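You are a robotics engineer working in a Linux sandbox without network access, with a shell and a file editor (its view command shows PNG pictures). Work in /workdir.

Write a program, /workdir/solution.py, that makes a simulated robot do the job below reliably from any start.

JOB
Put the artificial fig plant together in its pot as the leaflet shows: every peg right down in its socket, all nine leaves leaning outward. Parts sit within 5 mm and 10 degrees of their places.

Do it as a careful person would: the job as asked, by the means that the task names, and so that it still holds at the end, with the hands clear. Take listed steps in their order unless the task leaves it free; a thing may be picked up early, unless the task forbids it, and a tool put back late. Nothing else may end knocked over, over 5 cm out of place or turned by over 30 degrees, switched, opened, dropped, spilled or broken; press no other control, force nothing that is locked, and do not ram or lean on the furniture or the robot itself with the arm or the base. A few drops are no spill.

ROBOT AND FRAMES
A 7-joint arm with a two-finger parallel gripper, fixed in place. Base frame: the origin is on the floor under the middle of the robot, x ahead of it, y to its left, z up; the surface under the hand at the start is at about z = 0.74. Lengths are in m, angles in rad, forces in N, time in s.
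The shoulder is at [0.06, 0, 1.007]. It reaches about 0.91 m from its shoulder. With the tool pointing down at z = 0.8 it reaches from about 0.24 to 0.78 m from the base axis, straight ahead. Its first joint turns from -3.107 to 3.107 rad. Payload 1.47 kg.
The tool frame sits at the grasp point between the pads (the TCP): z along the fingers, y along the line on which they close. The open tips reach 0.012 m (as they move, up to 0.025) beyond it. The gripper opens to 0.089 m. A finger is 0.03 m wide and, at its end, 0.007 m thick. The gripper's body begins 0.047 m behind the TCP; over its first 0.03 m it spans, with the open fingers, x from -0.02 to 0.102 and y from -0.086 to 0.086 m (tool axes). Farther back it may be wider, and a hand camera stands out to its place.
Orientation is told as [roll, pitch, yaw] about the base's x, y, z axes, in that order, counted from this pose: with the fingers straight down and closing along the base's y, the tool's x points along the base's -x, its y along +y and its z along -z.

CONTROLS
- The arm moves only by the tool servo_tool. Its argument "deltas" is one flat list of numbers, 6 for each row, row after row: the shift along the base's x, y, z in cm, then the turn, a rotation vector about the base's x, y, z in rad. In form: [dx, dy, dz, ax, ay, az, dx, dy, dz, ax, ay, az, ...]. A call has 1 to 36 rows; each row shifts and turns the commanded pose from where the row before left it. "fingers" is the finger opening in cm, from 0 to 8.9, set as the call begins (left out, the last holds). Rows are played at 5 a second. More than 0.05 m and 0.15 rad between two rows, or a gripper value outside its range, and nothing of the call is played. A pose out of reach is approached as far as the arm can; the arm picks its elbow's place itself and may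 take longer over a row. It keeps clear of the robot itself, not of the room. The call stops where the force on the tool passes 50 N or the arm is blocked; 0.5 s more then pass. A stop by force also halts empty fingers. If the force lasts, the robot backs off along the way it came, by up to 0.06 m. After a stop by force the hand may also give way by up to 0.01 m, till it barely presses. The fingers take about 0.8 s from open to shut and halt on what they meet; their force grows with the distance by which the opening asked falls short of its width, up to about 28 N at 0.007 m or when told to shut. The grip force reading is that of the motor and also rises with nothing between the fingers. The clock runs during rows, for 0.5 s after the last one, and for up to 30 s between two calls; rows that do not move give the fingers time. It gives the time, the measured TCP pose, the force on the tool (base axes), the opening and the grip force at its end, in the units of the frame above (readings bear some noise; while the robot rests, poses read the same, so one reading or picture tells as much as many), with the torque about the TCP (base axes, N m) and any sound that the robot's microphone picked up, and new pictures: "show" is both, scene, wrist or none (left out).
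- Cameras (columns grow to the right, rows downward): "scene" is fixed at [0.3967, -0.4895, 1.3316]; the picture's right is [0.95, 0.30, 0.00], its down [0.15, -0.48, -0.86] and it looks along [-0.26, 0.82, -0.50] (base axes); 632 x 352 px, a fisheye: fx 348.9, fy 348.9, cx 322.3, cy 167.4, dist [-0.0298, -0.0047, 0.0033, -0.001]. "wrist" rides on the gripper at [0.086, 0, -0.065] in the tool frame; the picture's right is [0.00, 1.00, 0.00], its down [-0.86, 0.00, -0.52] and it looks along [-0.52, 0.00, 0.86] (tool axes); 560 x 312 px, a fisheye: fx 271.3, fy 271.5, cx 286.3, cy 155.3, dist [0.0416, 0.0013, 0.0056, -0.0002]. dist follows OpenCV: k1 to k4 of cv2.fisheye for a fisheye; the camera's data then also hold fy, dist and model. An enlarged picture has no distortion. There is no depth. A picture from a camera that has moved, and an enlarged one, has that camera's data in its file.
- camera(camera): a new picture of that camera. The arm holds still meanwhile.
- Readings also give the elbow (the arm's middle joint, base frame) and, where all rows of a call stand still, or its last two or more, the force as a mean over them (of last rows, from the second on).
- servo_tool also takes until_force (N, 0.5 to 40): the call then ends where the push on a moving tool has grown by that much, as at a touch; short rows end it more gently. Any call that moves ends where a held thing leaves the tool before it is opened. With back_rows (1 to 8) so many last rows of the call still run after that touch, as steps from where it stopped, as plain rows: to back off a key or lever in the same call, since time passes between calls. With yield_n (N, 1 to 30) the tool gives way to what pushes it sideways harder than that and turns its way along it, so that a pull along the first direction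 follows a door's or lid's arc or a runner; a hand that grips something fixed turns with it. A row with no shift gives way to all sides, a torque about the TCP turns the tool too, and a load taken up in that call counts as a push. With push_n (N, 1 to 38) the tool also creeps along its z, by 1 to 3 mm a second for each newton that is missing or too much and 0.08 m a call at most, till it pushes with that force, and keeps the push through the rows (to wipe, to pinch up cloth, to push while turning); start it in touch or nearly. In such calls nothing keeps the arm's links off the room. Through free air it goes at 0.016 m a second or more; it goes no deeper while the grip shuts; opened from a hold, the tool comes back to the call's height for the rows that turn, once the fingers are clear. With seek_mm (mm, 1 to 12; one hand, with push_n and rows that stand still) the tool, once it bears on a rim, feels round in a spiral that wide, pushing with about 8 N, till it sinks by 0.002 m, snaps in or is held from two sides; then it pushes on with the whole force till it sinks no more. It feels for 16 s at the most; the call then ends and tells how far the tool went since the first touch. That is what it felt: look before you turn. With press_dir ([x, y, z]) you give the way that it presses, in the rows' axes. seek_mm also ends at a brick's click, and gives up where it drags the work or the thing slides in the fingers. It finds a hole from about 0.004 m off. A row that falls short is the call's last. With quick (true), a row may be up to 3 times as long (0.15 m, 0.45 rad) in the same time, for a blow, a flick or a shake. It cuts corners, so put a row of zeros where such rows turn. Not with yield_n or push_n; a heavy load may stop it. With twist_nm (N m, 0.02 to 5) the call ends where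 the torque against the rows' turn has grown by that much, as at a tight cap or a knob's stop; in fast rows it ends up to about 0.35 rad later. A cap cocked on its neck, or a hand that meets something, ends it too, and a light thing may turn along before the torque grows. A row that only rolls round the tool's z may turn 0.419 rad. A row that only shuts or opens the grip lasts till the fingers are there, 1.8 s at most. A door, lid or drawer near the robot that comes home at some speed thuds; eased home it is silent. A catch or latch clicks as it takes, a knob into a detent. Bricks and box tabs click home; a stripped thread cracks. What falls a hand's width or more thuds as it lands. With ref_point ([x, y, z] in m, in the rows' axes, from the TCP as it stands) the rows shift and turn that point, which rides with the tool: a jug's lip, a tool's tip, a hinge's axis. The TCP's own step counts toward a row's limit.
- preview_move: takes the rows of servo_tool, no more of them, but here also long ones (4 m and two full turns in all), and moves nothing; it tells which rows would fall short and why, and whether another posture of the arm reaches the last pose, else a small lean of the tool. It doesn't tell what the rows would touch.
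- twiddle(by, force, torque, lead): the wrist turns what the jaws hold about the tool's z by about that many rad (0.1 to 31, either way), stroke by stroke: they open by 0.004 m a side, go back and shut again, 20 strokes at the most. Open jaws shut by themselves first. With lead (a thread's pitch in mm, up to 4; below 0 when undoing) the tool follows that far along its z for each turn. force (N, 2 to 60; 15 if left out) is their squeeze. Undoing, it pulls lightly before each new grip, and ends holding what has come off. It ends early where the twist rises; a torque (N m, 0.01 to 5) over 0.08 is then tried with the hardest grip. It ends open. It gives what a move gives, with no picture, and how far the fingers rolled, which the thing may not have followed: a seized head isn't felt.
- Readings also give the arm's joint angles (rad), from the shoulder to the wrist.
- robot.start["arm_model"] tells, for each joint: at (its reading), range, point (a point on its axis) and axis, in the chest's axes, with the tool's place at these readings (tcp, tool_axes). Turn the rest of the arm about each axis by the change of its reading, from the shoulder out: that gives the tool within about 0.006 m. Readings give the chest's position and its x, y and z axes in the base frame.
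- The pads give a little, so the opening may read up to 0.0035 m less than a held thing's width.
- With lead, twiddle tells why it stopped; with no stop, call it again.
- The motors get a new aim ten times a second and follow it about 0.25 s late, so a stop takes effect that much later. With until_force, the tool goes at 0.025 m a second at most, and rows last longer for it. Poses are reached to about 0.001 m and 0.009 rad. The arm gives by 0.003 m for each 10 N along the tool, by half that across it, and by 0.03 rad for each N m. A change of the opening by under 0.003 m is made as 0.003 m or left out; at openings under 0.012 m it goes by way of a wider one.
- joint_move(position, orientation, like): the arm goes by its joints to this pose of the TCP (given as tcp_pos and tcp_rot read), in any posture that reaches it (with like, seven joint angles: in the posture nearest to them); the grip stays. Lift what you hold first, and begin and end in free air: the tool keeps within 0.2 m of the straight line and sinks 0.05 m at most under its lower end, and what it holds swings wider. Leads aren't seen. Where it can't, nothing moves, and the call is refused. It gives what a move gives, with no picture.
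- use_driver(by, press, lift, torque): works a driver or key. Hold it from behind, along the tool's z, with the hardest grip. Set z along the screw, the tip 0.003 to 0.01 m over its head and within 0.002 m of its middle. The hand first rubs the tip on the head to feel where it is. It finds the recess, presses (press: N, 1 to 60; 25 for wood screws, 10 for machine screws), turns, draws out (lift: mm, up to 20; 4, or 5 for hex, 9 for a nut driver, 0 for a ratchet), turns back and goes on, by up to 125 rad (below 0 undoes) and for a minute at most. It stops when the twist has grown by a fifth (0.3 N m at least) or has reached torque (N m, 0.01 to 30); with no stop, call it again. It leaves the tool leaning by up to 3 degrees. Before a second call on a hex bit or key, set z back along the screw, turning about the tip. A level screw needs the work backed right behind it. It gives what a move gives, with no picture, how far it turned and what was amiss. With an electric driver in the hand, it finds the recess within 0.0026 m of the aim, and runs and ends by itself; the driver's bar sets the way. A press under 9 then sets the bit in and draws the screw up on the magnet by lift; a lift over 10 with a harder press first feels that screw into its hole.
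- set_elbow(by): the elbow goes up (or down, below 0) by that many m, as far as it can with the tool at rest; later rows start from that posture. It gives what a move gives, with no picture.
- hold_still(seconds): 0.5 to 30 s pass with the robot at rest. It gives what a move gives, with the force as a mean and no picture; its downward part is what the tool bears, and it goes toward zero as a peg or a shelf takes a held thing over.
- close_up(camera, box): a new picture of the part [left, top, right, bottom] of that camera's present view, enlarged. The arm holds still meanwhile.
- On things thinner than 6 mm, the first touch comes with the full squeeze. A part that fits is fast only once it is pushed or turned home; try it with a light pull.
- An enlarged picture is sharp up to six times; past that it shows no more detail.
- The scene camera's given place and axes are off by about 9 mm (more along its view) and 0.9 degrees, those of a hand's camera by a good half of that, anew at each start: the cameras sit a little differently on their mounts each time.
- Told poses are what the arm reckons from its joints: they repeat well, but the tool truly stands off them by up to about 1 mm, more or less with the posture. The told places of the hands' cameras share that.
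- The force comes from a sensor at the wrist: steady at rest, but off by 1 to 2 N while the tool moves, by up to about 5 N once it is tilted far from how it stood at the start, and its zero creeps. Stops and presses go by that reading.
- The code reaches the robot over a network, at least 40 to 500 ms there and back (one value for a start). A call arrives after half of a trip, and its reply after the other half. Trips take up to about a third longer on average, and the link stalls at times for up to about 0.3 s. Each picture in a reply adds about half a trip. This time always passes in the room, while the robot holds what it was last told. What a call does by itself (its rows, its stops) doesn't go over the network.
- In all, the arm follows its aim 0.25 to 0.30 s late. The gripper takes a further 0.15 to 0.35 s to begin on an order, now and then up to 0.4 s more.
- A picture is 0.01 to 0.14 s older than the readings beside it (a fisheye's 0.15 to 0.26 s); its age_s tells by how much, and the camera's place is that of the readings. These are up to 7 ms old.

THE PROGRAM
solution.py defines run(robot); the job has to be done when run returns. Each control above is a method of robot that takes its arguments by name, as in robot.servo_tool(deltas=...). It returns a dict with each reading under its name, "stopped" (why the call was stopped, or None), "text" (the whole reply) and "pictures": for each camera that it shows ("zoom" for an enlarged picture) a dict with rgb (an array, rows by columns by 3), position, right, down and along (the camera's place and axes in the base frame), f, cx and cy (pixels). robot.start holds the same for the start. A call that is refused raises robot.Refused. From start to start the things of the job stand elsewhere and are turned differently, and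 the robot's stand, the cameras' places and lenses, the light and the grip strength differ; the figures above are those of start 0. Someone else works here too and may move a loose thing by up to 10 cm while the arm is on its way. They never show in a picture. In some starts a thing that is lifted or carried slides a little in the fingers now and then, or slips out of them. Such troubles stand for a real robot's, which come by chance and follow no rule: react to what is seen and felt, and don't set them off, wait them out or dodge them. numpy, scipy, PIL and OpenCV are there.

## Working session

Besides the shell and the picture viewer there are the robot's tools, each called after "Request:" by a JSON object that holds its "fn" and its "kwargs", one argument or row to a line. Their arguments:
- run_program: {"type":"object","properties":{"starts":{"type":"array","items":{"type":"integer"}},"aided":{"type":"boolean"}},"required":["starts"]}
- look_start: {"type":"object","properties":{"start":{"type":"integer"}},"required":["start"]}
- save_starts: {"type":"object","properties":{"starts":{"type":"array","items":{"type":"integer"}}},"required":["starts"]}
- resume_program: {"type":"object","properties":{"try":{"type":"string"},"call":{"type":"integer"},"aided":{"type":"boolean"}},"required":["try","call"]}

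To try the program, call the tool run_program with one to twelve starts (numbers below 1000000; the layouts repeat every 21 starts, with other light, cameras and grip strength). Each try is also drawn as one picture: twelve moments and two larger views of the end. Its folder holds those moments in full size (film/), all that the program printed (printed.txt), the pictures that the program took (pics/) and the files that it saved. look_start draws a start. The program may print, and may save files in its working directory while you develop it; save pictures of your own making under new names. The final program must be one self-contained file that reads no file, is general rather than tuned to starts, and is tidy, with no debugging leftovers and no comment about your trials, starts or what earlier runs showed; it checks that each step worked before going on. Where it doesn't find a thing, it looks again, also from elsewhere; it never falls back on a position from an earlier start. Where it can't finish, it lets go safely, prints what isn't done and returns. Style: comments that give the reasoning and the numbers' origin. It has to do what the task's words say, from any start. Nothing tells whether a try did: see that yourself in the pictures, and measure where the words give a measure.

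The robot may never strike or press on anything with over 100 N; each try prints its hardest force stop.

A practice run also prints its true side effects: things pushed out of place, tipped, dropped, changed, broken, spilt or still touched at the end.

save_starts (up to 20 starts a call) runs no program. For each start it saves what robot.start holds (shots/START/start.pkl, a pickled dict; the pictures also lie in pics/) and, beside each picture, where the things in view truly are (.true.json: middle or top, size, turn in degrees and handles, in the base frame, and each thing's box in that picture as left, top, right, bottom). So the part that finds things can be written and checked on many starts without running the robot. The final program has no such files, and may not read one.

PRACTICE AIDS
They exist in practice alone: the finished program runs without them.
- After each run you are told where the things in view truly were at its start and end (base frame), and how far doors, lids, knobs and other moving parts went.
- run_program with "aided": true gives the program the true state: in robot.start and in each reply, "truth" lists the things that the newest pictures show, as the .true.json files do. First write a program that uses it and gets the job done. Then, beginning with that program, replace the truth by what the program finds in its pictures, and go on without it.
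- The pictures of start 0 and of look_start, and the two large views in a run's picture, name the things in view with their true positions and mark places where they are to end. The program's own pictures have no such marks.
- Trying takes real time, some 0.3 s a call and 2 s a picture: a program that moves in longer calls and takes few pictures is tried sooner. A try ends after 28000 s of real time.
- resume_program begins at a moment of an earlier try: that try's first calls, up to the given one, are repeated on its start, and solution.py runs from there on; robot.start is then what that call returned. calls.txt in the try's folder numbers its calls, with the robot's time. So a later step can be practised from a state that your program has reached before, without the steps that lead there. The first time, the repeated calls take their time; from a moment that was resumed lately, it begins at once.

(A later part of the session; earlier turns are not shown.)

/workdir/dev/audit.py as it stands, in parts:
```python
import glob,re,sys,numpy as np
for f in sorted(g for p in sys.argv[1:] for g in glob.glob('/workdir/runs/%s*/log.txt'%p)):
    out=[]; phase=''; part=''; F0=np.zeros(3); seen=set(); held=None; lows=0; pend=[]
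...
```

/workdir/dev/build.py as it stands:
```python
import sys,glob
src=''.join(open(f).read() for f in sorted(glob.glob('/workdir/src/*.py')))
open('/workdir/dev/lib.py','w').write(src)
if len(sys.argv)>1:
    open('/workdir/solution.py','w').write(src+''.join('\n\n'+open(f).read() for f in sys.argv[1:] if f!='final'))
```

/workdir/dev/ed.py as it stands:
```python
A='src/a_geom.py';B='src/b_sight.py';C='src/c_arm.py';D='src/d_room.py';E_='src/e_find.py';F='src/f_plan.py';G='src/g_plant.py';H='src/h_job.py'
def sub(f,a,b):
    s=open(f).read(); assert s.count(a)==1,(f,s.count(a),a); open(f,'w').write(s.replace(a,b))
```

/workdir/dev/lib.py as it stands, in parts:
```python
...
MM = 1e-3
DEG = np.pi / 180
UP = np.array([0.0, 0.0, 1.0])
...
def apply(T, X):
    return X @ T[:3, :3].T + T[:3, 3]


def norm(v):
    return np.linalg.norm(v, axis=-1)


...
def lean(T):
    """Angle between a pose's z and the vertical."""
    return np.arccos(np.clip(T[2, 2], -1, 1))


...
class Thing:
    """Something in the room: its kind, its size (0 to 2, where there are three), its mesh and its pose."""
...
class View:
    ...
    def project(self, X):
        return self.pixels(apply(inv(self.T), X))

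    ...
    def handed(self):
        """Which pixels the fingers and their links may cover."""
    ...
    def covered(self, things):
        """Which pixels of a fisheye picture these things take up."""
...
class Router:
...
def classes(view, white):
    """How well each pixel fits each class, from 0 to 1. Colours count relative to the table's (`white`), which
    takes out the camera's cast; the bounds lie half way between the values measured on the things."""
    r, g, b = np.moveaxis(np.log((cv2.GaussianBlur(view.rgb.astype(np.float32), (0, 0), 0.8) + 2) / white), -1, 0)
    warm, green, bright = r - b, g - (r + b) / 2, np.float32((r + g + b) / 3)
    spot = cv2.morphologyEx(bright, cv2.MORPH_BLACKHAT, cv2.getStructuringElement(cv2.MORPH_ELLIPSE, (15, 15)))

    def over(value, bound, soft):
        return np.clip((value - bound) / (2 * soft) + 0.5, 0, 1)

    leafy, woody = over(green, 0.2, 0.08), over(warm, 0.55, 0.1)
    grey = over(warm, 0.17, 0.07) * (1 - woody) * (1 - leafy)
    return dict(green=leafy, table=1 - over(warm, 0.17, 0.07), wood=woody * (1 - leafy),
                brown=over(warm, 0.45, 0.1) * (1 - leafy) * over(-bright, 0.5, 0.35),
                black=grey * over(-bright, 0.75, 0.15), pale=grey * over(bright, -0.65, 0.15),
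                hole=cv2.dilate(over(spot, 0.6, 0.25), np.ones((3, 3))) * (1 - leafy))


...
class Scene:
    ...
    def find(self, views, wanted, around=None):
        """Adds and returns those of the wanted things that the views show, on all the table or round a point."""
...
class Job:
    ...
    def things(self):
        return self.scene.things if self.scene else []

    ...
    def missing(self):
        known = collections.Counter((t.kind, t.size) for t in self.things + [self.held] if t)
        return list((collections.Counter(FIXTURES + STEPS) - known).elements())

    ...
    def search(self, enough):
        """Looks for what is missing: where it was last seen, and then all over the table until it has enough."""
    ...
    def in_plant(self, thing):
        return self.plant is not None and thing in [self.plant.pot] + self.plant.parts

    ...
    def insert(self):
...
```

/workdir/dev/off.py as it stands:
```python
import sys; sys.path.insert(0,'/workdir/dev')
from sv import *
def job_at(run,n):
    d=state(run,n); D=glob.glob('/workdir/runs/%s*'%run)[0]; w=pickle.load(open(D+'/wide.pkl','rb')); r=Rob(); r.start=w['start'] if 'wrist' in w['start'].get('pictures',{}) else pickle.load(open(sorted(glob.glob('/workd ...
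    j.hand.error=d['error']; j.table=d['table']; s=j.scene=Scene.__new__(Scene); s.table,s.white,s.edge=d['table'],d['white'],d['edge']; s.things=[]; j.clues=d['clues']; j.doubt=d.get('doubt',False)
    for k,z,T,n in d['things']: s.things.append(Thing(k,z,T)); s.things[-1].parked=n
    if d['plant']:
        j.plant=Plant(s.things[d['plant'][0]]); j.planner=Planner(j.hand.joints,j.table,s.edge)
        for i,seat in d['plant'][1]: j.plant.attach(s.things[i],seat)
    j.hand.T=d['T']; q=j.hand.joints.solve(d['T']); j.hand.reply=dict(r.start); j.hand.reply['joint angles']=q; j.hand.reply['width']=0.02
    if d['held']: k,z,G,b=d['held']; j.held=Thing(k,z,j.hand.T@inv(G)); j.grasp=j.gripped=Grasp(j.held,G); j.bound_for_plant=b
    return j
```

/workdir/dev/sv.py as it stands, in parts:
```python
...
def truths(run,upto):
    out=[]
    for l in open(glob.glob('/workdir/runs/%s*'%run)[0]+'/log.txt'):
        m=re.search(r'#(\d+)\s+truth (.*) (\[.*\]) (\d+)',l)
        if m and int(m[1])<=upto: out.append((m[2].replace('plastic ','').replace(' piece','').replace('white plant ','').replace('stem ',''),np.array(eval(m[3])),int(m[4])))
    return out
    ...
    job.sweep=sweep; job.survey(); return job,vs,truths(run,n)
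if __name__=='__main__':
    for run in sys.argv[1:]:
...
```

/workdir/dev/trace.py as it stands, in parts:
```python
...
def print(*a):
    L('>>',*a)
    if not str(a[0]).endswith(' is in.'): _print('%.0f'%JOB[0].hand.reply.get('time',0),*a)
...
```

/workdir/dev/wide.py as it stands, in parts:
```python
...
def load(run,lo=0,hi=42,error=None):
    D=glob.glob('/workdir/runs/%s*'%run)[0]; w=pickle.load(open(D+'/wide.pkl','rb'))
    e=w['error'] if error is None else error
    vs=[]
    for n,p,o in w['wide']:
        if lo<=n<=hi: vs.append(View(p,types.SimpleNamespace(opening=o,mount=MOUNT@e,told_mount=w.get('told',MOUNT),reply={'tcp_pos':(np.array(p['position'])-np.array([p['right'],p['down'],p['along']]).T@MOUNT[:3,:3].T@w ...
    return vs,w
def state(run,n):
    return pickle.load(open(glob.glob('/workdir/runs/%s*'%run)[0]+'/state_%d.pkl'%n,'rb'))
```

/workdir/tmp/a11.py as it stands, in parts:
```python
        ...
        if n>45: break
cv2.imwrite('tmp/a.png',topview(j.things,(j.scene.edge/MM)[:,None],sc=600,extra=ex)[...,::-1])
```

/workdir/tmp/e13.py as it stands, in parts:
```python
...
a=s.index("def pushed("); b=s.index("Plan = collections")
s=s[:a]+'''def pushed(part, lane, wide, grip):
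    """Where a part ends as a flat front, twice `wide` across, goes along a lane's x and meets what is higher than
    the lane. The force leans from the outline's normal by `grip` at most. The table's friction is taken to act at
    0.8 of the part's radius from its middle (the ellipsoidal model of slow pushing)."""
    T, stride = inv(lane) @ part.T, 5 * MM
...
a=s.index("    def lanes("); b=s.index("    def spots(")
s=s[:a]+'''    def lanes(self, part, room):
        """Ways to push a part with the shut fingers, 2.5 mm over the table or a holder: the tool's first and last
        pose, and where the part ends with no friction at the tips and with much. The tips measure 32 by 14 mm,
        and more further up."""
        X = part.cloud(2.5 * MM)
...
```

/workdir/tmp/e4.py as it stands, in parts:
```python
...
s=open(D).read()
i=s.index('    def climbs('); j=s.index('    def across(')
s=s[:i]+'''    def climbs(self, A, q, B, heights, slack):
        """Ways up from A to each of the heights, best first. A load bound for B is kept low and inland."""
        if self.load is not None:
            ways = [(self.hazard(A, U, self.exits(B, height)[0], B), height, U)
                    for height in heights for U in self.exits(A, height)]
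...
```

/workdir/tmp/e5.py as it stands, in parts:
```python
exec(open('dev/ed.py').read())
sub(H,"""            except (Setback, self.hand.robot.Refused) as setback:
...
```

```bash
cd /workdir && sed -n 150,415p src/a_geom.py
```

```text
                edges.append(np.stack([A, B], 2).reshape(-1, 2, 3))
                normals.append(np.stack([n1, n2], 2).reshape(-1, 2, 3))
                edge_piece += [k] * len(edges[-1])
        self.tris, self.edges, self.normals = map(np.concatenate, (tris, edges, normals))
        self.tri_piece, self.edge_piece = np.array(tri_piece), np.array(edge_piece)
        sheet = np.array([not closed for _, closed in pieces])
        self.two_sided = sheet[self.tri_piece]
        self.tri_normal = np.cross(self.tris[:, 1] - self.tris[:, 0], self.tris[:, 2] - self.tris[:, 0])
        border = (norm(self.normals) == 0).any(1)
        self.rim = border & sheet[self.edge_piece]
        self.crease = ((self.normals[:, 0] * self.normals[:, 1]).sum(1) < 0.6) & ~border & ~sheet[self.edge_piece]
        self.usable = np.ones(len(self.edges), bool)
        self.corners = np.unique(self.tris.reshape(-1, 3).round(5), axis=0)
        self.middle = (self.corners.min(0) + self.corners.max(0)) / 2
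        self.radius = norm(self.corners - self.middle).max()
        self.clouds = {}

    def facing(self, eye):
        return self.tris[(((eye - self.tris[:, 0]) * self.tri_normal).sum(1) > 1e-10) | self.two_sided]

    def outline(self, eye, count):
        """Evenly spaced points on silhouettes and creases: places, directions, silhouette or not."""
        side = np.einsum('ijk,ik->ij', self.normals, eye - self.edges.mean(1))
        silhouette = (side[:, 0] * side[:, 1] < 0) | self.rim
        i = np.flatnonzero((silhouette | self.crease & (side > 0).any(1)) & self.usable)
        step = self.edges[i, 1] - self.edges[i, 0]
        ends = np.cumsum(norm(step))
        t = (np.arange(count) + 0.5) * ends[-1] / count
        j = np.searchsorted(ends, t)
        along = unit(step[j])
        return self.edges[i[j], 1] - along * (ends[j] - t)[:, None], along, silhouette[i[j]]

    def cloud(self, gap, without=()):
        """Surface points about `gap` apart, leaving out the pieces named."""
        if (gap, without) not in self.clouds:
            tris = self.tris[~np.isin(self.tri_piece, without)]
            cuts = np.ceil(norm(tris - np.roll(tris, 1, 1)).max(1) / gap).astype(int) + 1
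            points = []
            for n in np.unique(cuts):
                share = np.array([(i, j, n - i - j) for i in range(n + 1) for j in range(n + 1 - i)]) / n
                points.append((share @ tris[cuts == n]).reshape(-1, 3))
            self.clouds[gap, without] = thinned(np.concatenate(points), gap)
        return self.clouds[gap, without]


def thinned(X, gap):
    cell = np.round(X / gap).astype(np.int64)
    return X[np.unique((cell[:, 0] * 8192 + cell[:, 1]) * 8192 + cell[:, 2], return_index=True)[1]]


# ---------------------------------------------------------------- the kit
# Sizes in mm, measured by fitting these meshes to enlarged pictures from several sides. A part's origin is the
# shoulder over its peg and z is the peg's axis; x points to a corner of a three-sided key, or to a leaf's blade.

SIZES = ('large', 'medium', 'small')
LENGTHS = ('long', 'medium', 'short')
POT_RIM, POT_FLOOR, POT_BOSS = 87.5, 72.0, 88.5
TRUNK_HEIGHT = (64.5, 56.0, 47.45)
TRUNK_RADIUS = (10.38, 9.65, 8.94)
CUP_RADIUS = (35.0, 30.0, 25.0)  # how far the three leaf cups stand from the trunk's axis
CUP_BEARING = (60, 0, 60)        # the keys make the tiers alternate
CUP_BELOW_TOP = 16.0
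TRUNK_PEG, LEAF_PEG, BUD_PEG = 19.4, 14.9, 17.0
COLLAR_RADIUS, COLLAR_HEIGHT = 6.15, 13.95
DROOP = 4 * DEG                  # a leaf's weight tips it by this much in its socket
PLATE, RAIL = 5.0, 26.0          # heights of a stem holder's floor and of its two rails


def cups(k):
    """Where the three leaves sit on trunk k, in its axes (metres)."""
    cup = shift(CUP_RADIUS[k] * MM, 0, (TRUNK_HEIGHT[k] - CUP_BELOW_TOP) * MM)
    return [turn(z=(CUP_BEARING[k] + 120 * j) * DEG) @ cup for j in range(3)]


def top(k):
    """The three ways in which the next piece sits on trunk k, or on the pot's boss for k = -1."""
    return [turn(z=120 * j * DEG) @ shift(z=(TRUNK_HEIGHT[k] if k >= 0 else POT_BOSS) * MM) for j in range(3)]


def trunk_shape(k):
    """Pieces: body, peg, then cup and branch three times."""
    H, r = TRUNK_HEIGHT[k], TRUNK_RADIUS[k]
    hole = (polygon(circle(8.68, 3)), polygon(circle(7.38, 3)), circle(4.1))[k]
    flat, corner = ((4.76, 7.04), (4.18, 6.13), (3.56, 5.25))[k]
    half = (2 * flat - corner) / np.sqrt(3)
    key = np.concatenate([np.array([[corner, -half], [corner, half]]) @ rot(UP * 120 * j * DEG)[:2, :2].T
                          for j in range(3)])
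    pieces = [loft([(circle(0.01), 0), (circle(r - 0.9), 0), (circle(r - 0.3), 0.6), (circle(r), H - 0.6),
                    (circle(r - 0.6), H), (hole, H), (hole, H - 20), (hole * 0.001, H - 20)]),
              loft([(key * 0.001, -TRUNK_PEG), (key * 0.84, -TRUNK_PEG), (key, 1.2 - TRUNK_PEG), (key, 0)])]
    z, slot = H - CUP_BELOW_TOP, oblong(8.2, 5.2)
    cup = loft([(circle(0.01), z - 21.1), (circle(6.2), z - 21.1), (circle(7.42), z - 15.6), (circle(7.42), z - 0.6),
                (circle(6.82), z), (slot, z), (slot, z - 15), (slot * 0.001, z - 15)], shift(CUP_RADIUS[k]))
    branch = tube([(6, (12.3, 5.4, 5.2)[k], 3.77), (CUP_RADIUS[k] - 2, (28, 19.5, 10.9)[k], 3.77)])
    for j in range(3):
        T = turn(z=(CUP_BEARING[k] + 120 * j) * DEG)
        pieces += [(apply(T, cup[0]), True), (apply(T, branch[0]), True)]
    return Shape(pieces)


def blade_grid(k):
    """Right edge, midrib and left edge of a blade at 17 stations. The midrib's slope falls evenly along it."""
    first, last, length, width = ((43.3, 12.9, 118, 76.3), (55.2, 25.1, 93.9, 60.8), (65.3, 35.45, 69.9, 45.3))[k]
    s = np.array([0, 3, 8, 14, 21, 28, 35, 43, 51, 59, 67, 75, 82, 89, 94, 98, 100]) / 100
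    half = np.array([41, 287, 492, 581, 649, 640, 636, 722, 838, 924, 981, 979, 882, 755, 536, 310, 57]) * width / 2000
    curl = np.array([3, 61, 122, 129, 104, 98, 132, 175, 153, 132, 191, 236, 177, 106, 78, 49, 10]) * width / 2000
    slope = (first + (last - first) * s) * DEG
    t = np.c_[np.cos(slope), np.sin(slope)]
    rib = (9.78, 25.88) + np.r_[[[0, 0]], np.cumsum((t[1:] + t[:-1]) / 2 * np.diff(s)[:, None], 0)] * length
    edge = rib + np.c_[-t[:, 1], t[:, 0]] * curl[:, None]
    return np.stack([np.c_[xz[:, 0], side * half, xz[:, 1]] for side, xz in ((-1, edge), (0, rib), (1, edge))], 1)


def leaf_shape(k):
    """Pieces: collar, peg, stalk, blade."""
    blade, peg = blade_grid(k), oblong(8, 5, 8)
    end = blade[2, 1]
    return Shape([lathe([(0, 0), (COLLAR_RADIUS, 0), (COLLAR_RADIUS, COLLAR_HEIGHT), (2.92, 18.06), (0, 18.06)]),
                  loft([(peg * 0.001, -LEAF_PEG), (oblong(6, 3.76, 8), -LEAF_PEG), (peg, 1.32 - LEAF_PEG), (peg, 0)]),
                  tube([(0.26, 17.6, 2.54), (1.09, 20.63, 2.45), (3.05, 22.2, 2.35), (9.81, 25.91, 1.91),
                        (end[0] + 0.5, end[2] - 1.3, 1.45)]),
                  (blade, False)])


def bud_shape():
    """Pieces: collar with bud, peg."""
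    return Shape([lathe([(0, 0), (6.5, 0), (6.5, 12.4), (5, 15.4), (5.63, 18), (6.96, 22), (7.35, 26), (7.11, 31),
                         (5.93, 37), (4.05, 44), (1.98, 50), (0.3, 54.6)]),
                  lathe([(0, -BUD_PEG), (3.2, -BUD_PEG), (3.9, 1 - BUD_PEG), (3.9, 0)])])


def pot_shape():
    """Pieces: pot, boss. The origin is on the table."""
    hole = polygon(circle(9.79, 3))
    return Shape([lathe([(0, 0), (42.7, 0), (52.07, POT_RIM - 1), (51.07, POT_RIM), (48.46, POT_RIM),
                         (48, POT_RIM - 1), (47, POT_FLOOR), (1, POT_FLOOR)], 48),
                  loft([(circle(11.93), POT_FLOOR), (circle(11.93), POT_BOSS - 1.1), (circle(10.83), POT_BOSS),
                        (hole, POT_BOSS), (hole, POT_BOSS - 17), (hole * 0.001, POT_BOSS - 17)])])


def gravel_shape():
    """Pieces: collar, disc. The origin is on its underside."""
    return Shape([lathe([(17.05, 6), (17.05, 15.64), (12.67, 15.64), (12.67, 0)], 32),
                  lathe([(12.67, 0), (45.3, 0), (45.3, 6), (17.05, 6)], 48)])


def holder_shape():
    """x points from the near rail to the far one."""
    return Shape([block(-90, 90, -120, 120, 0, PLATE), block(-90, -56, -120, 120, PLATE, RAIL),
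                  block(33, 67, -120, 120, PLATE, RAIL)])


def leaflet_shape():
    """Pieces: a sheet that faces -x and leans back by 30 degrees, and the room taken by its prop."""
    shape = Shape([(np.array([[(x, -210, 2), (x, 210, 2)], [(57, -210, 265), (57, 210, 265)]], float), False)
                   for x in (-95, 96)])
    shape.usable = shape.edge_piece == 0
    return shape


# ---------------------------------------------------------------- the hand (mm, tool axes; measured in the same way)

def finger_shape():
    """Pad, plate and rib of the finger on the +y side; the origin is the middle of its tip's inner edge."""
    def slab(half, z0, z1, r, y0, y1):
        arc = circle(r, 12)[:4]
        side = np.r_[arc[::-1] * (1, -1) + (half - r, z0 + r), arc + (half - r, z1 - r)]
        return prism(np.r_[side, side[::-1] * (-1, 1)], -y1, -y0, turn(x=np.pi / 2))

    shape = Shape([slab(14.7, -38.7, -1.35, 2.8, 0, 2.05), slab(15.95, -40, 0, 3.95, 2.05, 7),
                   block(-7.9, 7.9, 7, 13, -40, -10.3)])
    shape.usable = (shape.edge_piece == 0) | (shape.edges[:, :, 2].max(1) > -30 * MM)  # the rest runs into the links
    return shape


def tip_reach(opening):
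    """How far the tips stand beyond the TCP: the fingers swing on links 55 mm long."""
    return (np.sqrt(55 ** 2 - (opening / 2 / MM - 8.94) ** 2) - 29.67) * MM


@functools.lru_cache(maxsize=64)
def hand_boxes(opening):
    """The hand's +y half as boxes: middles, half sizes, the rounding of the edges along y, and a margin."""
    h, t = opening / 2 / MM, tip_reach(opening) / MM
    boxes = np.array([(-14.7, 14.7, h, h + 4, t - 39, t - 1.3, 2.8, 0),                              # pad
                      (-16, 16, h + 2, h + 7, t - 45, t, 4, 0), (-8, 8, h + 7, h + 13, t - 45, t - 10, 0, 0),
                      (-15, 15, h + 2, h + 17, -70, t - 39, 0, 3), (-9, 9, h, h + 33, -80, t - 50, 0, 3),  # links
                      (-7, 7, h, min(h + 53, 87), -85, t - 58, 0, 3),
                      (-20, 25, -51, 51, -80, -46, 0, 5), (-30, 33, -51, 51, -120, -80, 0, 6),       # body
                      (-45, 45, -53, 53, -260, -120, 0, 8), (-58, 0, -18, 18, -117, -79, 0, 6),
                      (74, 110, -13, 13, -97, -61, 12, 6),                                           # camera
                      (30, 65, -6, 6, -130, -96, 0, 6), (60, 95, -6, 6, -112, -78, 0, 6)]) * MM
    low, high = boxes[:, 0:6:2], boxes[:, 1:6:2]
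    return (low + high) / 2, (high - low) / 2 - boxes[:, 6:7] * (1, 0, 1), boxes[:, 6], boxes[:, 7]


@functools.lru_cache(maxsize=64)
def links_shape(opening):
    """The links behind the fingers and the body, roughly: they hide most of a held leaf's blade."""
    middle, half = (part[3:7] / MM for part in hand_boxes(opening)[:2])
    return Shape([block(*np.c_[m * (1, side, 1) - h, m * (1, side, 1) + h].ravel())
                  for m, h in zip(middle, half + (2, 0, 2)) for side in (1, -1)])


def hand_gap(X, opening, most):
    """How far the nearest of some points (tool axes) is from the hand and its margins, up to `most`."""
    x, y, z = X.T
    keep = (z < 0.026 + most) & (np.abs(y) < 0.095 + most) & (np.abs(x - 0.026) < 0.09 + most)
    middle, half, rounding, margin = hand_boxes(opening)
    x, y, z = (np.abs(np.float32(v) - np.float32(middle[:, k, None])) - np.float32(half[:, k, None])
               for k, v in enumerate((x[keep], np.abs(y[keep]), z[keep])))
    near = np.nonzero(np.maximum(np.maximum(x, y), z) < np.float32(most + rounding + margin)[:, None])
    x, y, z = x[near], y[near], z[near]
    d = np.hypot(np.maximum(x, 0), np.maximum(z, 0)) + np.minimum(np.maximum(x, z), 0) - rounding[near[0]]
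    d = np.hypot(np.maximum(d, 0), np.maximum(y, 0)) + np.minimum(np.maximum(d, y), 0)
    return np.min(d - margin[near[0]], initial=most)


def hand_bottom(T, opening):
    """The height of the lowest point of the hand and its margins, for one pose of the tool or many."""
    middle, half, rounding, margin = hand_boxes(opening)
    x, y, z = (T[..., 2, k, None] for k in range(3))
    low = middle[:, 0] * x + middle[:, 2] * z - half[:, 0] * abs(x) - half[:, 2] * abs(z) \
        - (middle[:, 1] + half[:, 1]) * abs(y) - rounding * np.hypot(x, z) - margin
    return T[..., 2, 3] + low.min(-1)


FINGER = finger_shape()


class Thing:
    """Something in the room: its kind, its size (0 to 2, where there are three), its mesh and its pose."""
    BUILD = dict(pot=pot_shape, gravel=gravel_shape, trunk=trunk_shape, leaf=leaf_shape, bud=bud_shape,
                 holder=holder_shape, leaflet=leaflet_shape)
    shapes = {}

    def __init__(self, kind, size=None, T=None):
        if (kind, size) not in self.shapes:
            self.shapes[kind, size] = self.BUILD[kind](*(() if size is None else (size,)))
        self.kind, self.size, self.T = kind, size, T
        self.parked = 0  # how often it has been set aside
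        self.base = self.seat = None  # the thing that takes its peg, and its place in that thing's axes

    @property
    def shape(self):
        return self.shapes[self.kind, self.size]

    @property
    def name(self):
        if self.size is None:
            return 'gravel bed' if self.kind == 'gravel' else self.kind
        return '%s %s' % ((SIZES if self.kind == 'leaf' else LENGTHS)[self.size], self.kind)

    @property
    def middle(self):
        return apply(self.T, self.shape.middle)

    @property
    def place(self):
        return self.base.T @ self.seat

    def at(self, T):
        return Thing(self.kind, self.size, T)

    def cloud(self, gap, without=()):
        return apply(self.T, self.shape.cloud(gap, without))
```

```bash
cd /workdir && python dev/build.py && cat > tmp/f1.py <<'EOF'
import sys; sys.path.insert(0,'/workdir/dev')
from off import *
run,lo,hi=sys.argv[1],int(sys.argv[2]),int(sys.argv[3]); c=np.array(eval(sys.argv[4]))
vs,w=load(run,lo,hi); print([v.n for v in vs])
ims=[]
for v in vs[:12]:
    u=v.project(c); x,y=np.clip(u,[60,60],[500,252]).astype(int)
    ims.append(cv2.putText(cv2.resize(v.rgb[y-60:y+60,x-60:x+60],(360,360),interpolation=cv2.INTER_CUBIC)[::-1,::-1,::-1].copy(),str(v.n),(3,14),0,0.5,(0,0,255),1))
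ims+=[ims[0]*0]*(-len(ims)%4)
cv2.imwrite('tmp/a.png',np.vstack([np.hstack(ims[k:k+4]) for k in range(0,len(ims),4)]))
EOF
python tmp/f1.py 039_start126 482 507 "[0.42,0.106,0.759]"
```

```text
[486, 489, 492, 495, 499, 503, 506]
```

View /workdir/tmp/a.png

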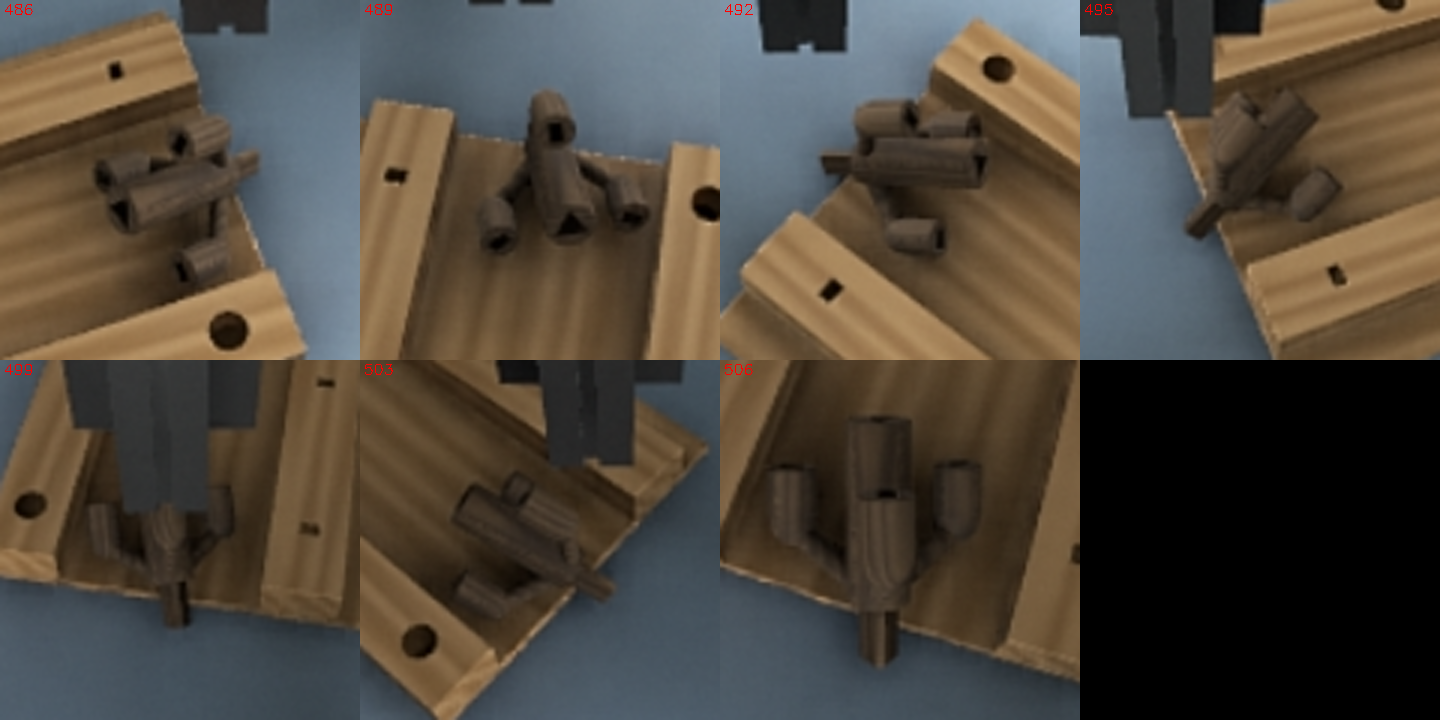

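```bash
cd /workdir && cat > tmp/f2.py <<'EOF'
import sys; sys.path.insert(0,'/workdir/dev')
from off import *
run,lo,hi=sys.argv[1],int(sys.argv[2]),int(sys.argv[3]); c=np.array(eval(sys.argv[4]))
vs,w=load(run,lo,hi); d=state(run,int(sys.argv[5])); white=d['white']
rows=[]
for v in vs[:6]:
    u=v.project(c); x,y=np.clip(u,[60,60],[500,252]).astype(int)
    r,g,b=np.moveaxis(np.log((cv2.GaussianBlur(v.rgb.astype(np.float32),(0,0),0.8)+2)/white),-1,0)
    warm,green,bright=r-b,g-(r+b)/2,(r+g+b)/3
    cl=classes(v,white)
    def cm(a): return cv2.applyColorMap((np.clip(a,0,1)*255).astype(np.uint8),cv2.COLORMAP_JET)
    ims=[v.rgb[...,::-1],cm(cl['brown']),cm(warm/1.6),cm((bright+1.5)/2)]
    rows.append(np.vstack([cv2.resize(i[y-60:y+60,x-60:x+60],(240,240),interpolation=cv2.INTER_NEAREST)[::-1,::-1] for i in ims]))
cv2.imwrite('tmp/a.png',np.hstack(rows))
EOF
python tmp/f2.py 039_start126 482 507 "[0.42,0.106,0.759]" 503; dev/lg 039_start132 "DROP|Setback" | head; dev/lg 039_start133 "DROP|Setback" | head -20
```

```text
 244.4 #181 >> DROP medium leaf at [0.56,-0.35] h 0.12 inland 0.29 axis 0.29
 248.3 #184 >> Setback: the medium leaf slipped out of the fingers.
 379.5 #273 >> DROP medium leaf at [0.6,-0.43] h 0.13 inland 0.23 axis 0.37
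 384.0 #276 >> Setback: the medium leaf slipped out of the fingers.
 531.5 #373 >> DROP large leaf at [0.7,0.3] h 0.05 inland 0.26 axis 0.39
 535.2 #376 >> Setback: the large leaf slipped out of the fingers.
 636.7 #448 >> DROP medium trunk at [0.57,-0.03] h 0.25 inland 0.30 axis 0.04
 640.7 #451 >> Setback: the medium trunk slipped out of the fingers.
 689.0 #488 >> Setback: not where it was: medium trunk.
 721.6 #511 >> Setback: not where it was: medium trunk.
 183.4 #150 >> DROP long trunk at [0.46,0.12] h 0.15 inland 0.19 axis 0.05
 187.8 #153 >> Setback: the long trunk slipped out of the fingers.
 235.3 #190 >> Setback: not where it was: long trunk.
 285.9 #230 >> DROP long trunk at [0.42,0.16] h 0.16 inland 0.15 axis 0.11
 289.6 #233 >> Setback: the long trunk slipped out of the fingers.
 339.6 #279 >> Setback: the long trunk has moved.
 344.4 #283 >> Setback: the arm stopped short.
 395.2 #330 >> Setback: the long trunk has moved.
 438.2 #365 >> Setback: the long trunk has moved.
 443.2 #369 >> Setback: the arm stopped short.
 494.1 #416 >> Setback: the long trunk has moved.
 498.8 #419 >> Setback: the arm stopped short.
 550.0 #466 >> Setback: the long trunk has moved.
 554.8 #470 >> Setback: the arm stopped short.
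 605.5 #517 >> Setback: the long trunk has moved.
 610.1 #520 >> Setback: the arm stopped short.
 661.5 #567 >> Setback: the long trunk has moved.
 666.5 #571 >> Setback: the arm stopped short.
```

View /workdir/tmp/a.png

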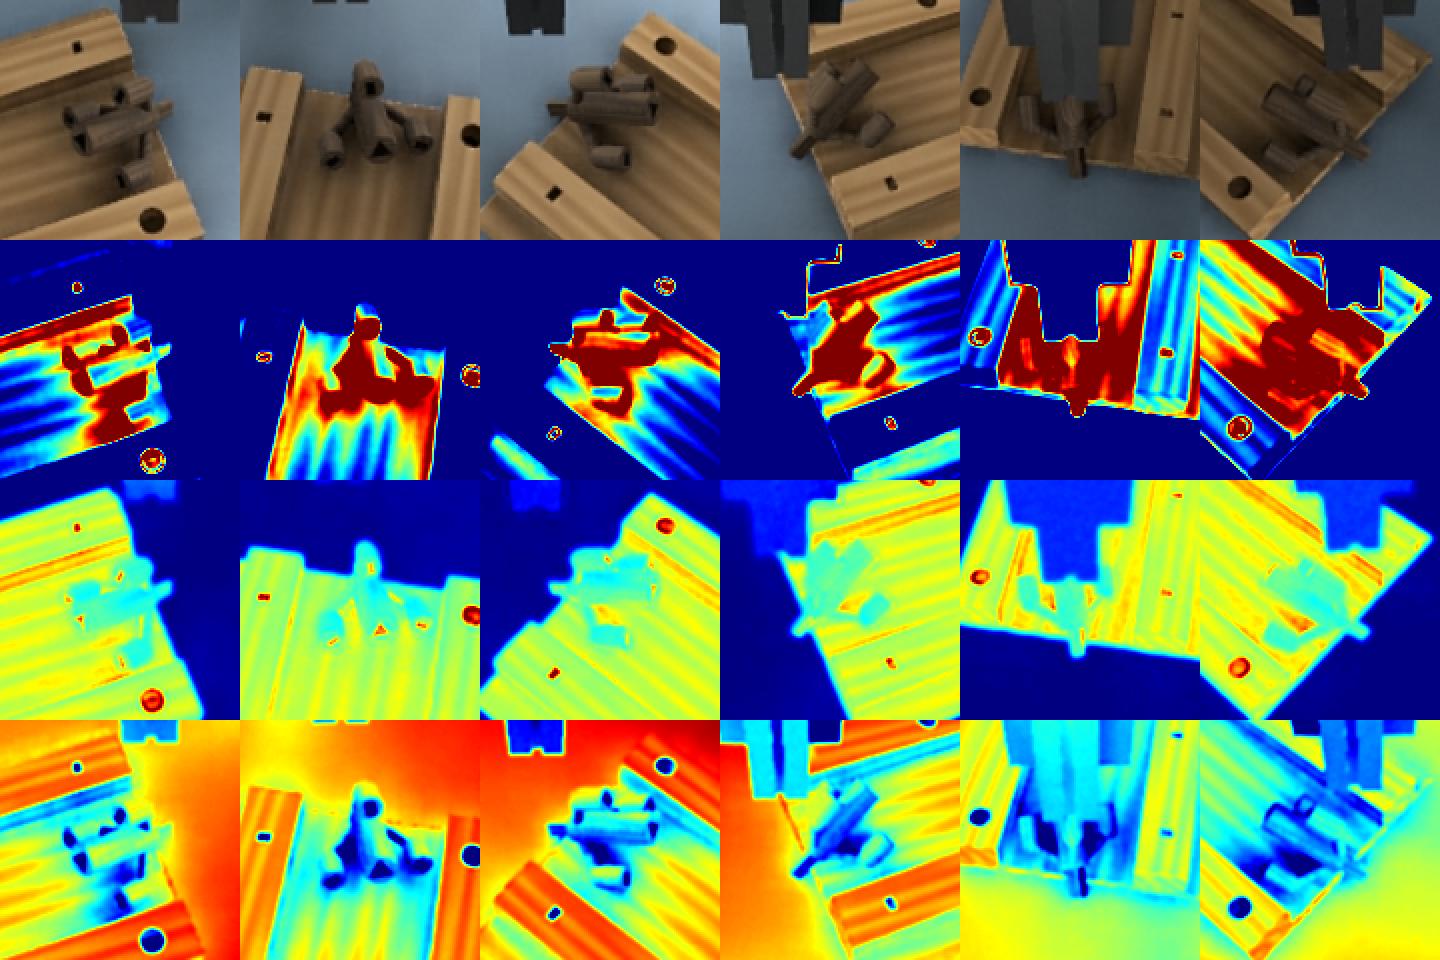

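```bash
cd /workdir && cat > tmp/f3.py <<'EOF'
import sys; sys.path.insert(0,'/workdir/dev')
from off import *
import os
for D in sorted(glob.glob('runs/03[0-9]*'))[::-1][:44]:
    run=os.path.basename(D)
    if not os.path.exists(D+'/wide.pkl'): continue
    ns=sorted(int(f.split('_')[-1][:-4]) for f in glob.glob(D+'/state_*.pkl'))
    if not ns or ns[0]>130: continue
    d=state(run,ns[0]); vs,w=load(run,0,ns[0]); white=d['white']
    if len(vs)<6: continue
    th=[Thing(k,z,T) for k,z,T,n in d['things']]
    tr=[];ho=[]
    for v in vs:
        r,g,b=np.moveaxis(np.log((cv2.GaussianBlur(v.rgb.astype(np.float32),(0,0),0.8)+2)/white),-1,0)
        F=np.dstack([r-b,g-(r+b)/2,(r+g+b)/3])
        oth=v.covered([t for t in th if t.kind in('leaf','bud','pot','gravel','leaflet')])|v.handed()
        m=v.covered([t for t in th if t.kind=='trunk']); mt=ndimage.binary_erosion(m,iterations=4)&~oth
        mh=ndimage.binary_erosion(v.covered([t for t in th if t.kind=='holder']),iterations=6)&~oth&~m
        tr.append(F[mt]); ho.append(F[mh])
    tr=np.concatenate(tr); ho=np.concatenate(ho); dk=ho[ho[:,2]<-0.4]
    P=lambda a:' '.join('%.2f'%x for x in np.percentile(a,[10,50,90])) if len(a) else '-'
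    print(run,white.round(),'trunk w',P(tr[:,0]),'b',P(tr[:,2]),'| hold w',P(ho[:,0]),'b',P(ho[:,2]),'| dark w',P(dk[:,0]),'g %.2f %.2f'%(np.median(tr[:,1]),np.median(ho[:,1])),flush=True)
EOF
python tmp/f3.py
```

```text
039_start133 [ 81.  92. 105.] trunk w 0.30 0.70 0.89 b -1.50 -0.87 -0.42 | hold w 0.85 0.94 1.04 b -0.57 -0.12 0.22 | dark w 0.92 1.02 1.22 g -0.01 0.06
039_start132 [ 84. 105. 117.] trunk w 0.32 0.73 0.89 b -1.47 -0.83 -0.46 | hold w 0.86 0.92 0.99 b -0.54 -0.16 0.05 | dark w 0.88 0.97 1.14 g 0.01 0.05
039_start131 [ 77. 101. 121.] trunk w 0.30 0.64 0.77 b -1.52 -0.74 -0.31 | hold w 0.86 0.93 1.00 b -0.52 -0.15 0.19 | dark w 0.89 0.99 1.11 g -0.01 0.05
039_start130 [100. 120. 136.] trunk w 0.22 0.61 0.73 b -1.27 -0.78 -0.35 | hold w 0.82 0.90 0.98 b -0.55 -0.13 0.20 | dark w 0.88 0.96 1.07 g -0.01 0.05
039_start129 [101. 110. 115.] trunk w 0.40 0.73 0.95 b -1.80 -1.22 -0.64 | hold w 0.87 0.95 1.06 b -0.66 -0.23 0.11 | dark w 0.93 1.02 1.16 g 0.00 0.06
039_start128 [ 86. 101. 114.] trunk w 0.26 0.63 0.80 b -1.47 -0.83 -0.35 | hold w 0.83 0.92 1.02 b -0.54 -0.09 0.28 | dark w 0.87 1.01 1.22 g -0.01 0.06
039_start127 [ 94. 105. 110.] trunk w 0.37 0.68 0.86 b -1.49 -0.81 -0.32 | hold w 0.81 0.90 1.00 b -0.58 -0.15 0.22 | dark w 0.88 0.98 1.12 g -0.00 0.06
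039_start126 [100. 118. 133.] trunk w 0.34 0.69 0.85 b -1.52 -0.90 -0.37 | hold w 0.81 0.90 0.99 b -0.62 -0.19 0.13 | dark w 0.87 0.95 1.06 g -0.01 0.05
038_start125 [ 96. 106. 106.] trunk w 0.32 0.67 0.85 b -1.46 -0.80 -0.29 | hold w 0.83 0.93 1.04 b -0.59 -0.15 0.15 | dark w 0.92 1.01 1.18 g 0.00 0.06
038_start124 [ 86. 107. 122.] trunk w 0.54 0.75 0.96 b -1.83 -1.04 -0.63 | hold w 0.84 0.91 1.00 b -0.58 -0.19 0.11 | dark w 0.87 0.96 1.09 g 0.01 0.05
038_start123 [ 93. 112. 127.] trunk w 0.31 0.67 0.82 b -1.53 -0.87 -0.53 | hold w 0.86 0.92 0.99 b -0.49 -0.09 0.09 | dark w 0.89 0.97 1.12 g -0.00 0.05
038_start122 [105. 113. 122.] trunk w 0.24 0.66 0.83 b -1.37 -0.79 -0.30 | hold w 0.83 0.93 1.02 b -0.62 -0.22 0.27 | dark w 0.87 0.98 1.11 g -0.00 0.07
038_start121 [146. 164. 183.] trunk w 0.27 0.61 0.72 b -1.36 -0.83 -0.39 | hold w 0.75 0.88 0.96 b -0.55 -0.13 0.21 | dark w 0.84 0.94 1.05 g -0.01 0.06
038_start120 [79. 90. 98.] trunk w 0.41 0.73 0.97 b -1.69 -0.94 -0.41 | hold w 0.84 0.92 1.03 b -0.54 -0.13 0.19 | dark w 0.90 1.01 1.20 g 0.00 0.06
038_start119 [77. 92. 95.] trunk w 0.28 0.66 0.84 b -1.54 -0.86 -0.42 | hold w 0.83 0.95 1.04 b -0.47 -0.08 0.24 | dark w 0.93 1.04 1.21 g 0.01 0.06
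038_start110 [116. 137. 157.] trunk w 0.27 0.64 0.77 b -1.35 -0.75 -0.35 | hold w 0.82 0.91 0.99 b -0.55 -0.14 0.16 | dark w 0.87 0.98 1.12 g -0.01 0.06
036_start118 [ 93. 103. 114.] trunk w 0.23 0.63 0.79 b -1.46 -0.84 -0.35 | hold w 0.84 0.91 0.99 b -0.49 -0.11 0.14 | dark w 0.86 0.99 1.15 g -0.01 0.06
036_start117 [ 93. 104. 115.] trunk w 0.33 0.69 0.92 b -1.60 -0.89 -0.44 | hold w 0.82 0.91 1.01 b -0.64 -0.14 0.22 | dark w 0.89 0.98 1.09 g -0.00 0.06
036_start116 [ 76.  97. 112.] trunk w 0.28 0.67 0.82 b -1.57 -0.85 -0.30 | hold w 0.82 0.92 1.01 b -0.62 -0.16 0.16 | dark w 0.90 0.98 1.10 g -0.00 0.05
036_start115 [ 96. 115. 130.] trunk w 0.46 0.69 0.84 b -1.49 -0.87 -0.43 | hold w 0.81 0.89 0.98 b -0.60 -0.19 0.14 | dark w 0.86 0.94 1.05 g -0.00 0.05
036_start111 [72. 85. 89.] trunk w 0.38 0.73 0.99 b -1.68 -0.83 -0.34 | hold w 0.84 0.94 1.05 b -0.58 -0.15 0.13 | dark w 0.90 1.03 1.23 g 0.01 0.06
036_start110 [116. 137. 158.] trunk w 0.27 0.64 0.77 b -1.34 -0.75 -0.34 | hold w 0.82 0.90 0.99 b -0.55 -0.13 0.16 | dark w 0.86 0.98 1.12 g -0.01 0.06
036_start109 [ 93. 109. 121.] trunk w 0.25 0.64 0.76 b -1.35 -0.76 -0.27 | hold w 0.83 0.91 1.00 b -0.54 -0.11 0.19 | dark w 0.90 0.98 1.11 g -0.00 0.06
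036_start106 [74. 89. 98.] trunk w 0.31 0.69 0.88 b -1.49 -0.82 -0.32 | hold w 0.84 0.92 1.02 b -0.52 -0.12 0.17 | dark w 0.91 1.00 1.15 g -0.00 0.05
034_start110 [116. 137. 157.] trunk w 0.23 0.62 0.77 b -1.44 -0.84 -0.40 | hold w 0.81 0.90 0.99 b -0.56 -0.14 0.16 | dark w 0.85 0.97 1.12 g -0.01 0.06
032_start98 [101. 120. 135.] trunk w 0.24 0.62 0.77 b -1.35 -0.88 -0.52 | hold w 0.84 0.92 0.99 b -0.45 -0.11 0.09 | dark w 0.87 0.98 1.08 g -0.01 0.05
032_start97 [ 99. 115. 126.] trunk w 0.24 0.61 0.79 b -1.41 -0.82 -0.31 | hold w 0.84 0.92 1.00 b -0.57 -0.11 0.14 | dark w 0.83 0.98 1.18 g -0.01 0.06
032_start96 [ 94. 112. 133.] trunk w 0.28 0.67 0.85 b -1.62 -0.93 -0.48 | hold w 0.83 0.91 1.00 b -0.67 -0.16 0.17 | dark w 0.88 0.96 1.07 g -0.01 0.05
032_start78 [76. 89. 98.] trunk w 0.30 0.72 0.98 b -1.55 -0.92 -0.37 | hold w 0.83 0.93 1.05 b -0.64 -0.15 0.20 | dark w 0.92 1.02 1.18 g 0.00 0.06
032_start103 [ 88. 107. 123.] trunk w 0.50 0.73 0.89 b -1.64 -1.01 -0.53 | hold w 0.83 0.91 1.00 b -0.65 -0.15 0.20 | dark w 0.88 0.97 1.08 g -0.00 0.05
```

```bash
cd /workdir && cat > dev/rs.py <<'EOF'
# replays the first ring of each search after a loss, and compares with the truth
import sys; sys.path.insert(0,'/workdir/dev')
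from off import *
import os
def cases():
    out=[]
    for D in sorted(glob.glob('/workdir/runs/0[2-9][0-9]*')):
        run=os.path.basename(D)
        if not os.path.exists(D+'/wide.pkl') or not os.path.exists(D+'/log.txt'): continue
        L=open(D+'/log.txt').read().split('\n'); name=None; n0=None; seen=set()
        for l in L:
            m=re.search(r'#(\d+) >> Setback: (?:the (.*) (?:slipped|has moved|had to be|did not stay)|not where it was: ([^,]*)\.)',l)
            if m: name=m[2] or m[3]; n0=None
            m=re.search(r'#(\d+) SEARCH',l)
            if m and name and n0 is None: n0=int(m[1])
            m=re.search(r'#(\d+)\s+things',l)
            if m and name and n0 is not None:
                n1=int(m[1]); tr=[t for t in truths(run,n1) if t[0]==name.replace('gravel bed','gravel bed')]
                if tr and os.path.exists(D+'/state_%d.pkl'%n1):
                    key=(name,tuple(tr[-1][1])); k=sum(key==s[0] for s in seen); seen.add((key,n0))
                    if k<3: out.append((run,n0,n1,name,tr[-1][1],tr[-1][2]))
                name=None
    return out
def replay1(case):
    run,n0,n1,name,c,tilt=case
    j=job_at(run,n1); vs,w=load(run,n0+1,n1)
    if len(vs)<3: return None
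    same=[t for t in j.things if t.name==name and not j.in_plant(t)]
    if same and len([t for t in j.things if t.name==name])==(3 if 'leaf' in name else 1): j.things.remove(same[-1])
    mid=lambda vs:np.mean([apply(v.T,UP*(v.T[2,3]-0.76)/-v.T[2,2]) for v in vs],0)
    rings=[vs[k:k+6] for k in range(0,len(vs),6)]
    vs=min((r for r in rings if len(r)>2),key=lambda r:norm(mid(r)-c))
    return j,vs,mid(vs)
if __name__=='__main__':
    for case in cases():
        run,n0,n1,name,c,tilt=case
        if not re.search(sys.argv[1],run+' '+name): continue
        try: r=replay1(case)
        except Exception as e: print(run,'ERR',e); continue
        if not r: continue
        j,vs,m=r; t0=time.time(); f=j.scene.find(vs,j.missing(),m)
        print(run,n0,name,c,tilt,'off %.2f'%norm((m-c)[:2]),'->',['%s %.0fmm tilt %.0f a %.2f s %.2f'%(t.name,norm(t.middle-c)/MM,lean(t.T)/DEG,t.agreement,t.score) for t in f],'%.0fs'%(time.time()-t0),flush=True)
EOF
python dev/rs.py trunk 2>&1 | tee tmp/rs_old.txt
```

```text
021_start42 84 long trunk [ 0.3   -0.068  0.769] 70 off 0.11 -> ['long trunk 14mm tilt 71 a 0.75 s 0.35'] 1s
021_start45 92 short trunk [0.299 0.444 0.764] 65 off 0.11 -> ['short trunk 12mm tilt 65 a 0.75 s 0.52'] 2s
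021_start51 81 long trunk [0.316 0.048 0.756] 70 off 0.08 -> ['long trunk 2mm tilt 69 a 0.79 s 0.35'] 1s
023_start60 332 long trunk [0.29  0.161 0.755] 64 off 0.08 -> ['long trunk 2mm tilt 64 a 0.77 s 0.35'] 1s
030_start66 319 short trunk [-0.151  0.095  0.063] 90 off 0.36 -> ['short trunk 906mm tilt 75 a 0.44 s 0.24'] 5s
030_start66 346 short trunk [-0.151  0.095  0.063] 90 off 0.60 -> [] 6s
030_start78 455 medium trunk [0.425 0.225 0.756] 65 off 0.11 -> ['medium trunk 15mm tilt 64 a 0.75 s 0.32'] 1s
039_start126 429 medium trunk [0.42  0.269 0.816] 0 off 0.00 -> ['medium trunk 35mm tilt 0 a 0.82 s 0.67'] 1s
039_start126 481 medium trunk [0.42  0.106 0.759] 58 off 0.03 -> ['medium trunk 24mm tilt 99 a 0.48 s 0.21'] 5s
039_start126 507 medium trunk [0.42  0.106 0.759] 58 off 0.05 -> [] 6s
039_start126 536 medium trunk [0.42  0.106 0.759] 58 off 0.04 -> ['medium trunk 30mm tilt 126 a 0.49 s 0.15'] 6s
039_start127 468 short trunk [0.415 0.142 0.76 ] 65 off 0.10 -> ['short trunk 11mm tilt 65 a 0.83 s 0.26'] 1s
039_start129 323 medium trunk [0.654 0.385 0.766] 65 off 0.21 -> ['medium trunk 15mm tilt 64 a 0.79 s 0.41'] 1s
039_start129 379 short trunk [0.351 0.155 0.756] 64 off 0.10 -> ['short trunk 11mm tilt 65 a 0.80 s 0.40'] 1s
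039_start129 711 medium trunk [0.638 0.325 0.757] 67 off 0.08 -> ['medium trunk 13mm tilt 65 a 0.80 s 0.46'] 1s
039_start132 464 medium trunk [0.458 0.21  0.76 ] 65 off 0.26 -> ['medium trunk 48mm tilt 0 a 0.44 s 0.20'] 4s
039_start132 488 medium trunk [0.458 0.21  0.76 ] 65 off 0.02 -> ['medium trunk 28mm tilt 108 a 0.45 s 0.18'] 4s
039_start132 511 medium trunk [0.458 0.21  0.76 ] 65 off 0.03 -> [] 4s
039_start132 716 medium trunk [ 0.638 -0.019  0.766] 65 off 0.22 -> ['medium trunk 14mm tilt 65 a 0.70 s 0.36'] 1s
039_start133 166 long trunk [0.473 0.105 0.861] 0 off 0.02 -> ['long trunk 234mm tilt 122 a 0.48 s 0.25'] 5s
039_start133 190 long trunk [0.457 0.14  0.757] 73 off 0.22 -> ['long trunk 3mm tilt 70 a 0.81 s 0.47'] 1s
039_start133 245 long trunk [0.46  0.169 0.769] 70 off 0.04 -> ['long trunk 17mm tilt 70 a 0.85 s 0.51'] 1s
039_start133 330 long trunk [0.46  0.169 0.769] 70 off 0.01 -> ['long trunk 17mm tilt 70 a 0.83 s 0.50'] 1s
```

```bash
cd /workdir && cat > tmp/e6.py <<'EOF'
exec(open('dev/ed.py').read())
sub(E_,"""                brown=over(warm, 0.45, 0.1) * (1 - leafy) * over(-bright, 0.5, 0.35),
""","""                brown=over(warm, 0.42, 0.1) * (1 - leafy) * over(-bright, 0.25, 0.25) * (1 - yellow),
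""")
sub(E_,"""    grey = over(warm, 0.17, 0.07) * (1 - woody) * (1 - leafy)
""","""    grey = over(warm, 0.17, 0.07) * (1 - woody) * (1 - leafy)
    yellow = over(warm + 0.15 * bright, 0.73, 0.12)  # a holder in the shade is as dark as a trunk, but warmer
""")
EOF
python tmp/e6.py && python dev/build.py && python dev/rs.py trunk 2>&1 | tee tmp/rs_new.txt; python tmp/f2.py 039_start126 482 507 "[0.42,0.106,0.759]" 503
```

```text
021_start42 84 long trunk [ 0.3   -0.068  0.769] 70 off 0.11 -> ['long trunk 14mm tilt 71 a 0.76 s 0.42'] 1s
021_start45 92 short trunk [0.299 0.444 0.764] 65 off 0.11 -> ['short trunk 12mm tilt 66 a 0.74 s 0.49'] 2s
021_start51 81 long trunk [0.316 0.048 0.756] 70 off 0.08 -> ['long trunk 2mm tilt 69 a 0.80 s 0.43'] 1s
023_start60 332 long trunk [0.29  0.161 0.755] 64 off 0.08 -> ['long trunk 1mm tilt 64 a 0.79 s 0.39'] 1s
030_start66 319 short trunk [-0.151  0.095  0.063] 90 off 0.36 -> [] 5s
030_start66 346 short trunk [-0.151  0.095  0.063] 90 off 0.60 -> ['short trunk 1007mm tilt 0 a 0.48 s 0.16'] 6s
030_start78 455 medium trunk [0.425 0.225 0.756] 65 off 0.11 -> ['medium trunk 15mm tilt 64 a 0.77 s 0.38'] 1s
039_start126 429 medium trunk [0.42  0.269 0.816] 0 off 0.00 -> ['medium trunk 35mm tilt 0 a 0.82 s 0.67'] 1s
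039_start126 481 medium trunk [0.42  0.106 0.759] 58 off 0.03 -> ['medium trunk 2mm tilt 57 a 0.70 s 0.41'] 1s
039_start126 507 medium trunk [0.42  0.106 0.759] 58 off 0.05 -> ['medium trunk 2mm tilt 58 a 0.74 s 0.40'] 1s
039_start126 536 medium trunk [0.42  0.106 0.759] 58 off 0.04 -> ['medium trunk 2mm tilt 58 a 0.68 s 0.41'] 1s
039_start127 468 short trunk [0.415 0.142 0.76 ] 65 off 0.10 -> ['short trunk 11mm tilt 65 a 0.83 s 0.38'] 1s
039_start129 323 medium trunk [0.654 0.385 0.766] 65 off 0.21 -> ['medium trunk 15mm tilt 64 a 0.79 s 0.38'] 1s
039_start129 379 short trunk [0.351 0.155 0.756] 64 off 0.10 -> ['short trunk 11mm tilt 65 a 0.83 s 0.34'] 1s
039_start129 711 medium trunk [0.638 0.325 0.757] 67 off 0.08 -> ['medium trunk 13mm tilt 66 a 0.80 s 0.40'] 1s
039_start132 464 medium trunk [0.458 0.21  0.76 ] 65 off 0.26 -> ['medium trunk 4mm tilt 66 a 0.73 s 0.30'] 1s
039_start132 488 medium trunk [0.458 0.21  0.76 ] 65 off 0.02 -> ['medium trunk 4mm tilt 65 a 0.76 s 0.33'] 1s
039_start132 511 medium trunk [0.458 0.21  0.76 ] 65 off 0.03 -> ['medium trunk 4mm tilt 66 a 0.73 s 0.33'] 0s
039_start132 716 medium trunk [ 0.638 -0.019  0.766] 65 off 0.22 -> ['medium trunk 14mm tilt 65 a 0.70 s 0.41'] 0s
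039_start133 166 long trunk [0.473 0.105 0.861] 0 off 0.02 -> [] 5s
039_start133 190 long trunk [0.457 0.14  0.757] 73 off 0.22 -> ['long trunk 3mm tilt 70 a 0.81 s 0.46'] 1s
039_start133 245 long trunk [0.46  0.169 0.769] 70 off 0.04 -> ['long trunk 17mm tilt 70 a 0.84 s 0.49'] 1s
039_start133 330 long trunk [0.46  0.169 0.769] 70 off 0.01 -> ['long trunk 17mm tilt 70 a 0.83 s 0.48'] 1s
```

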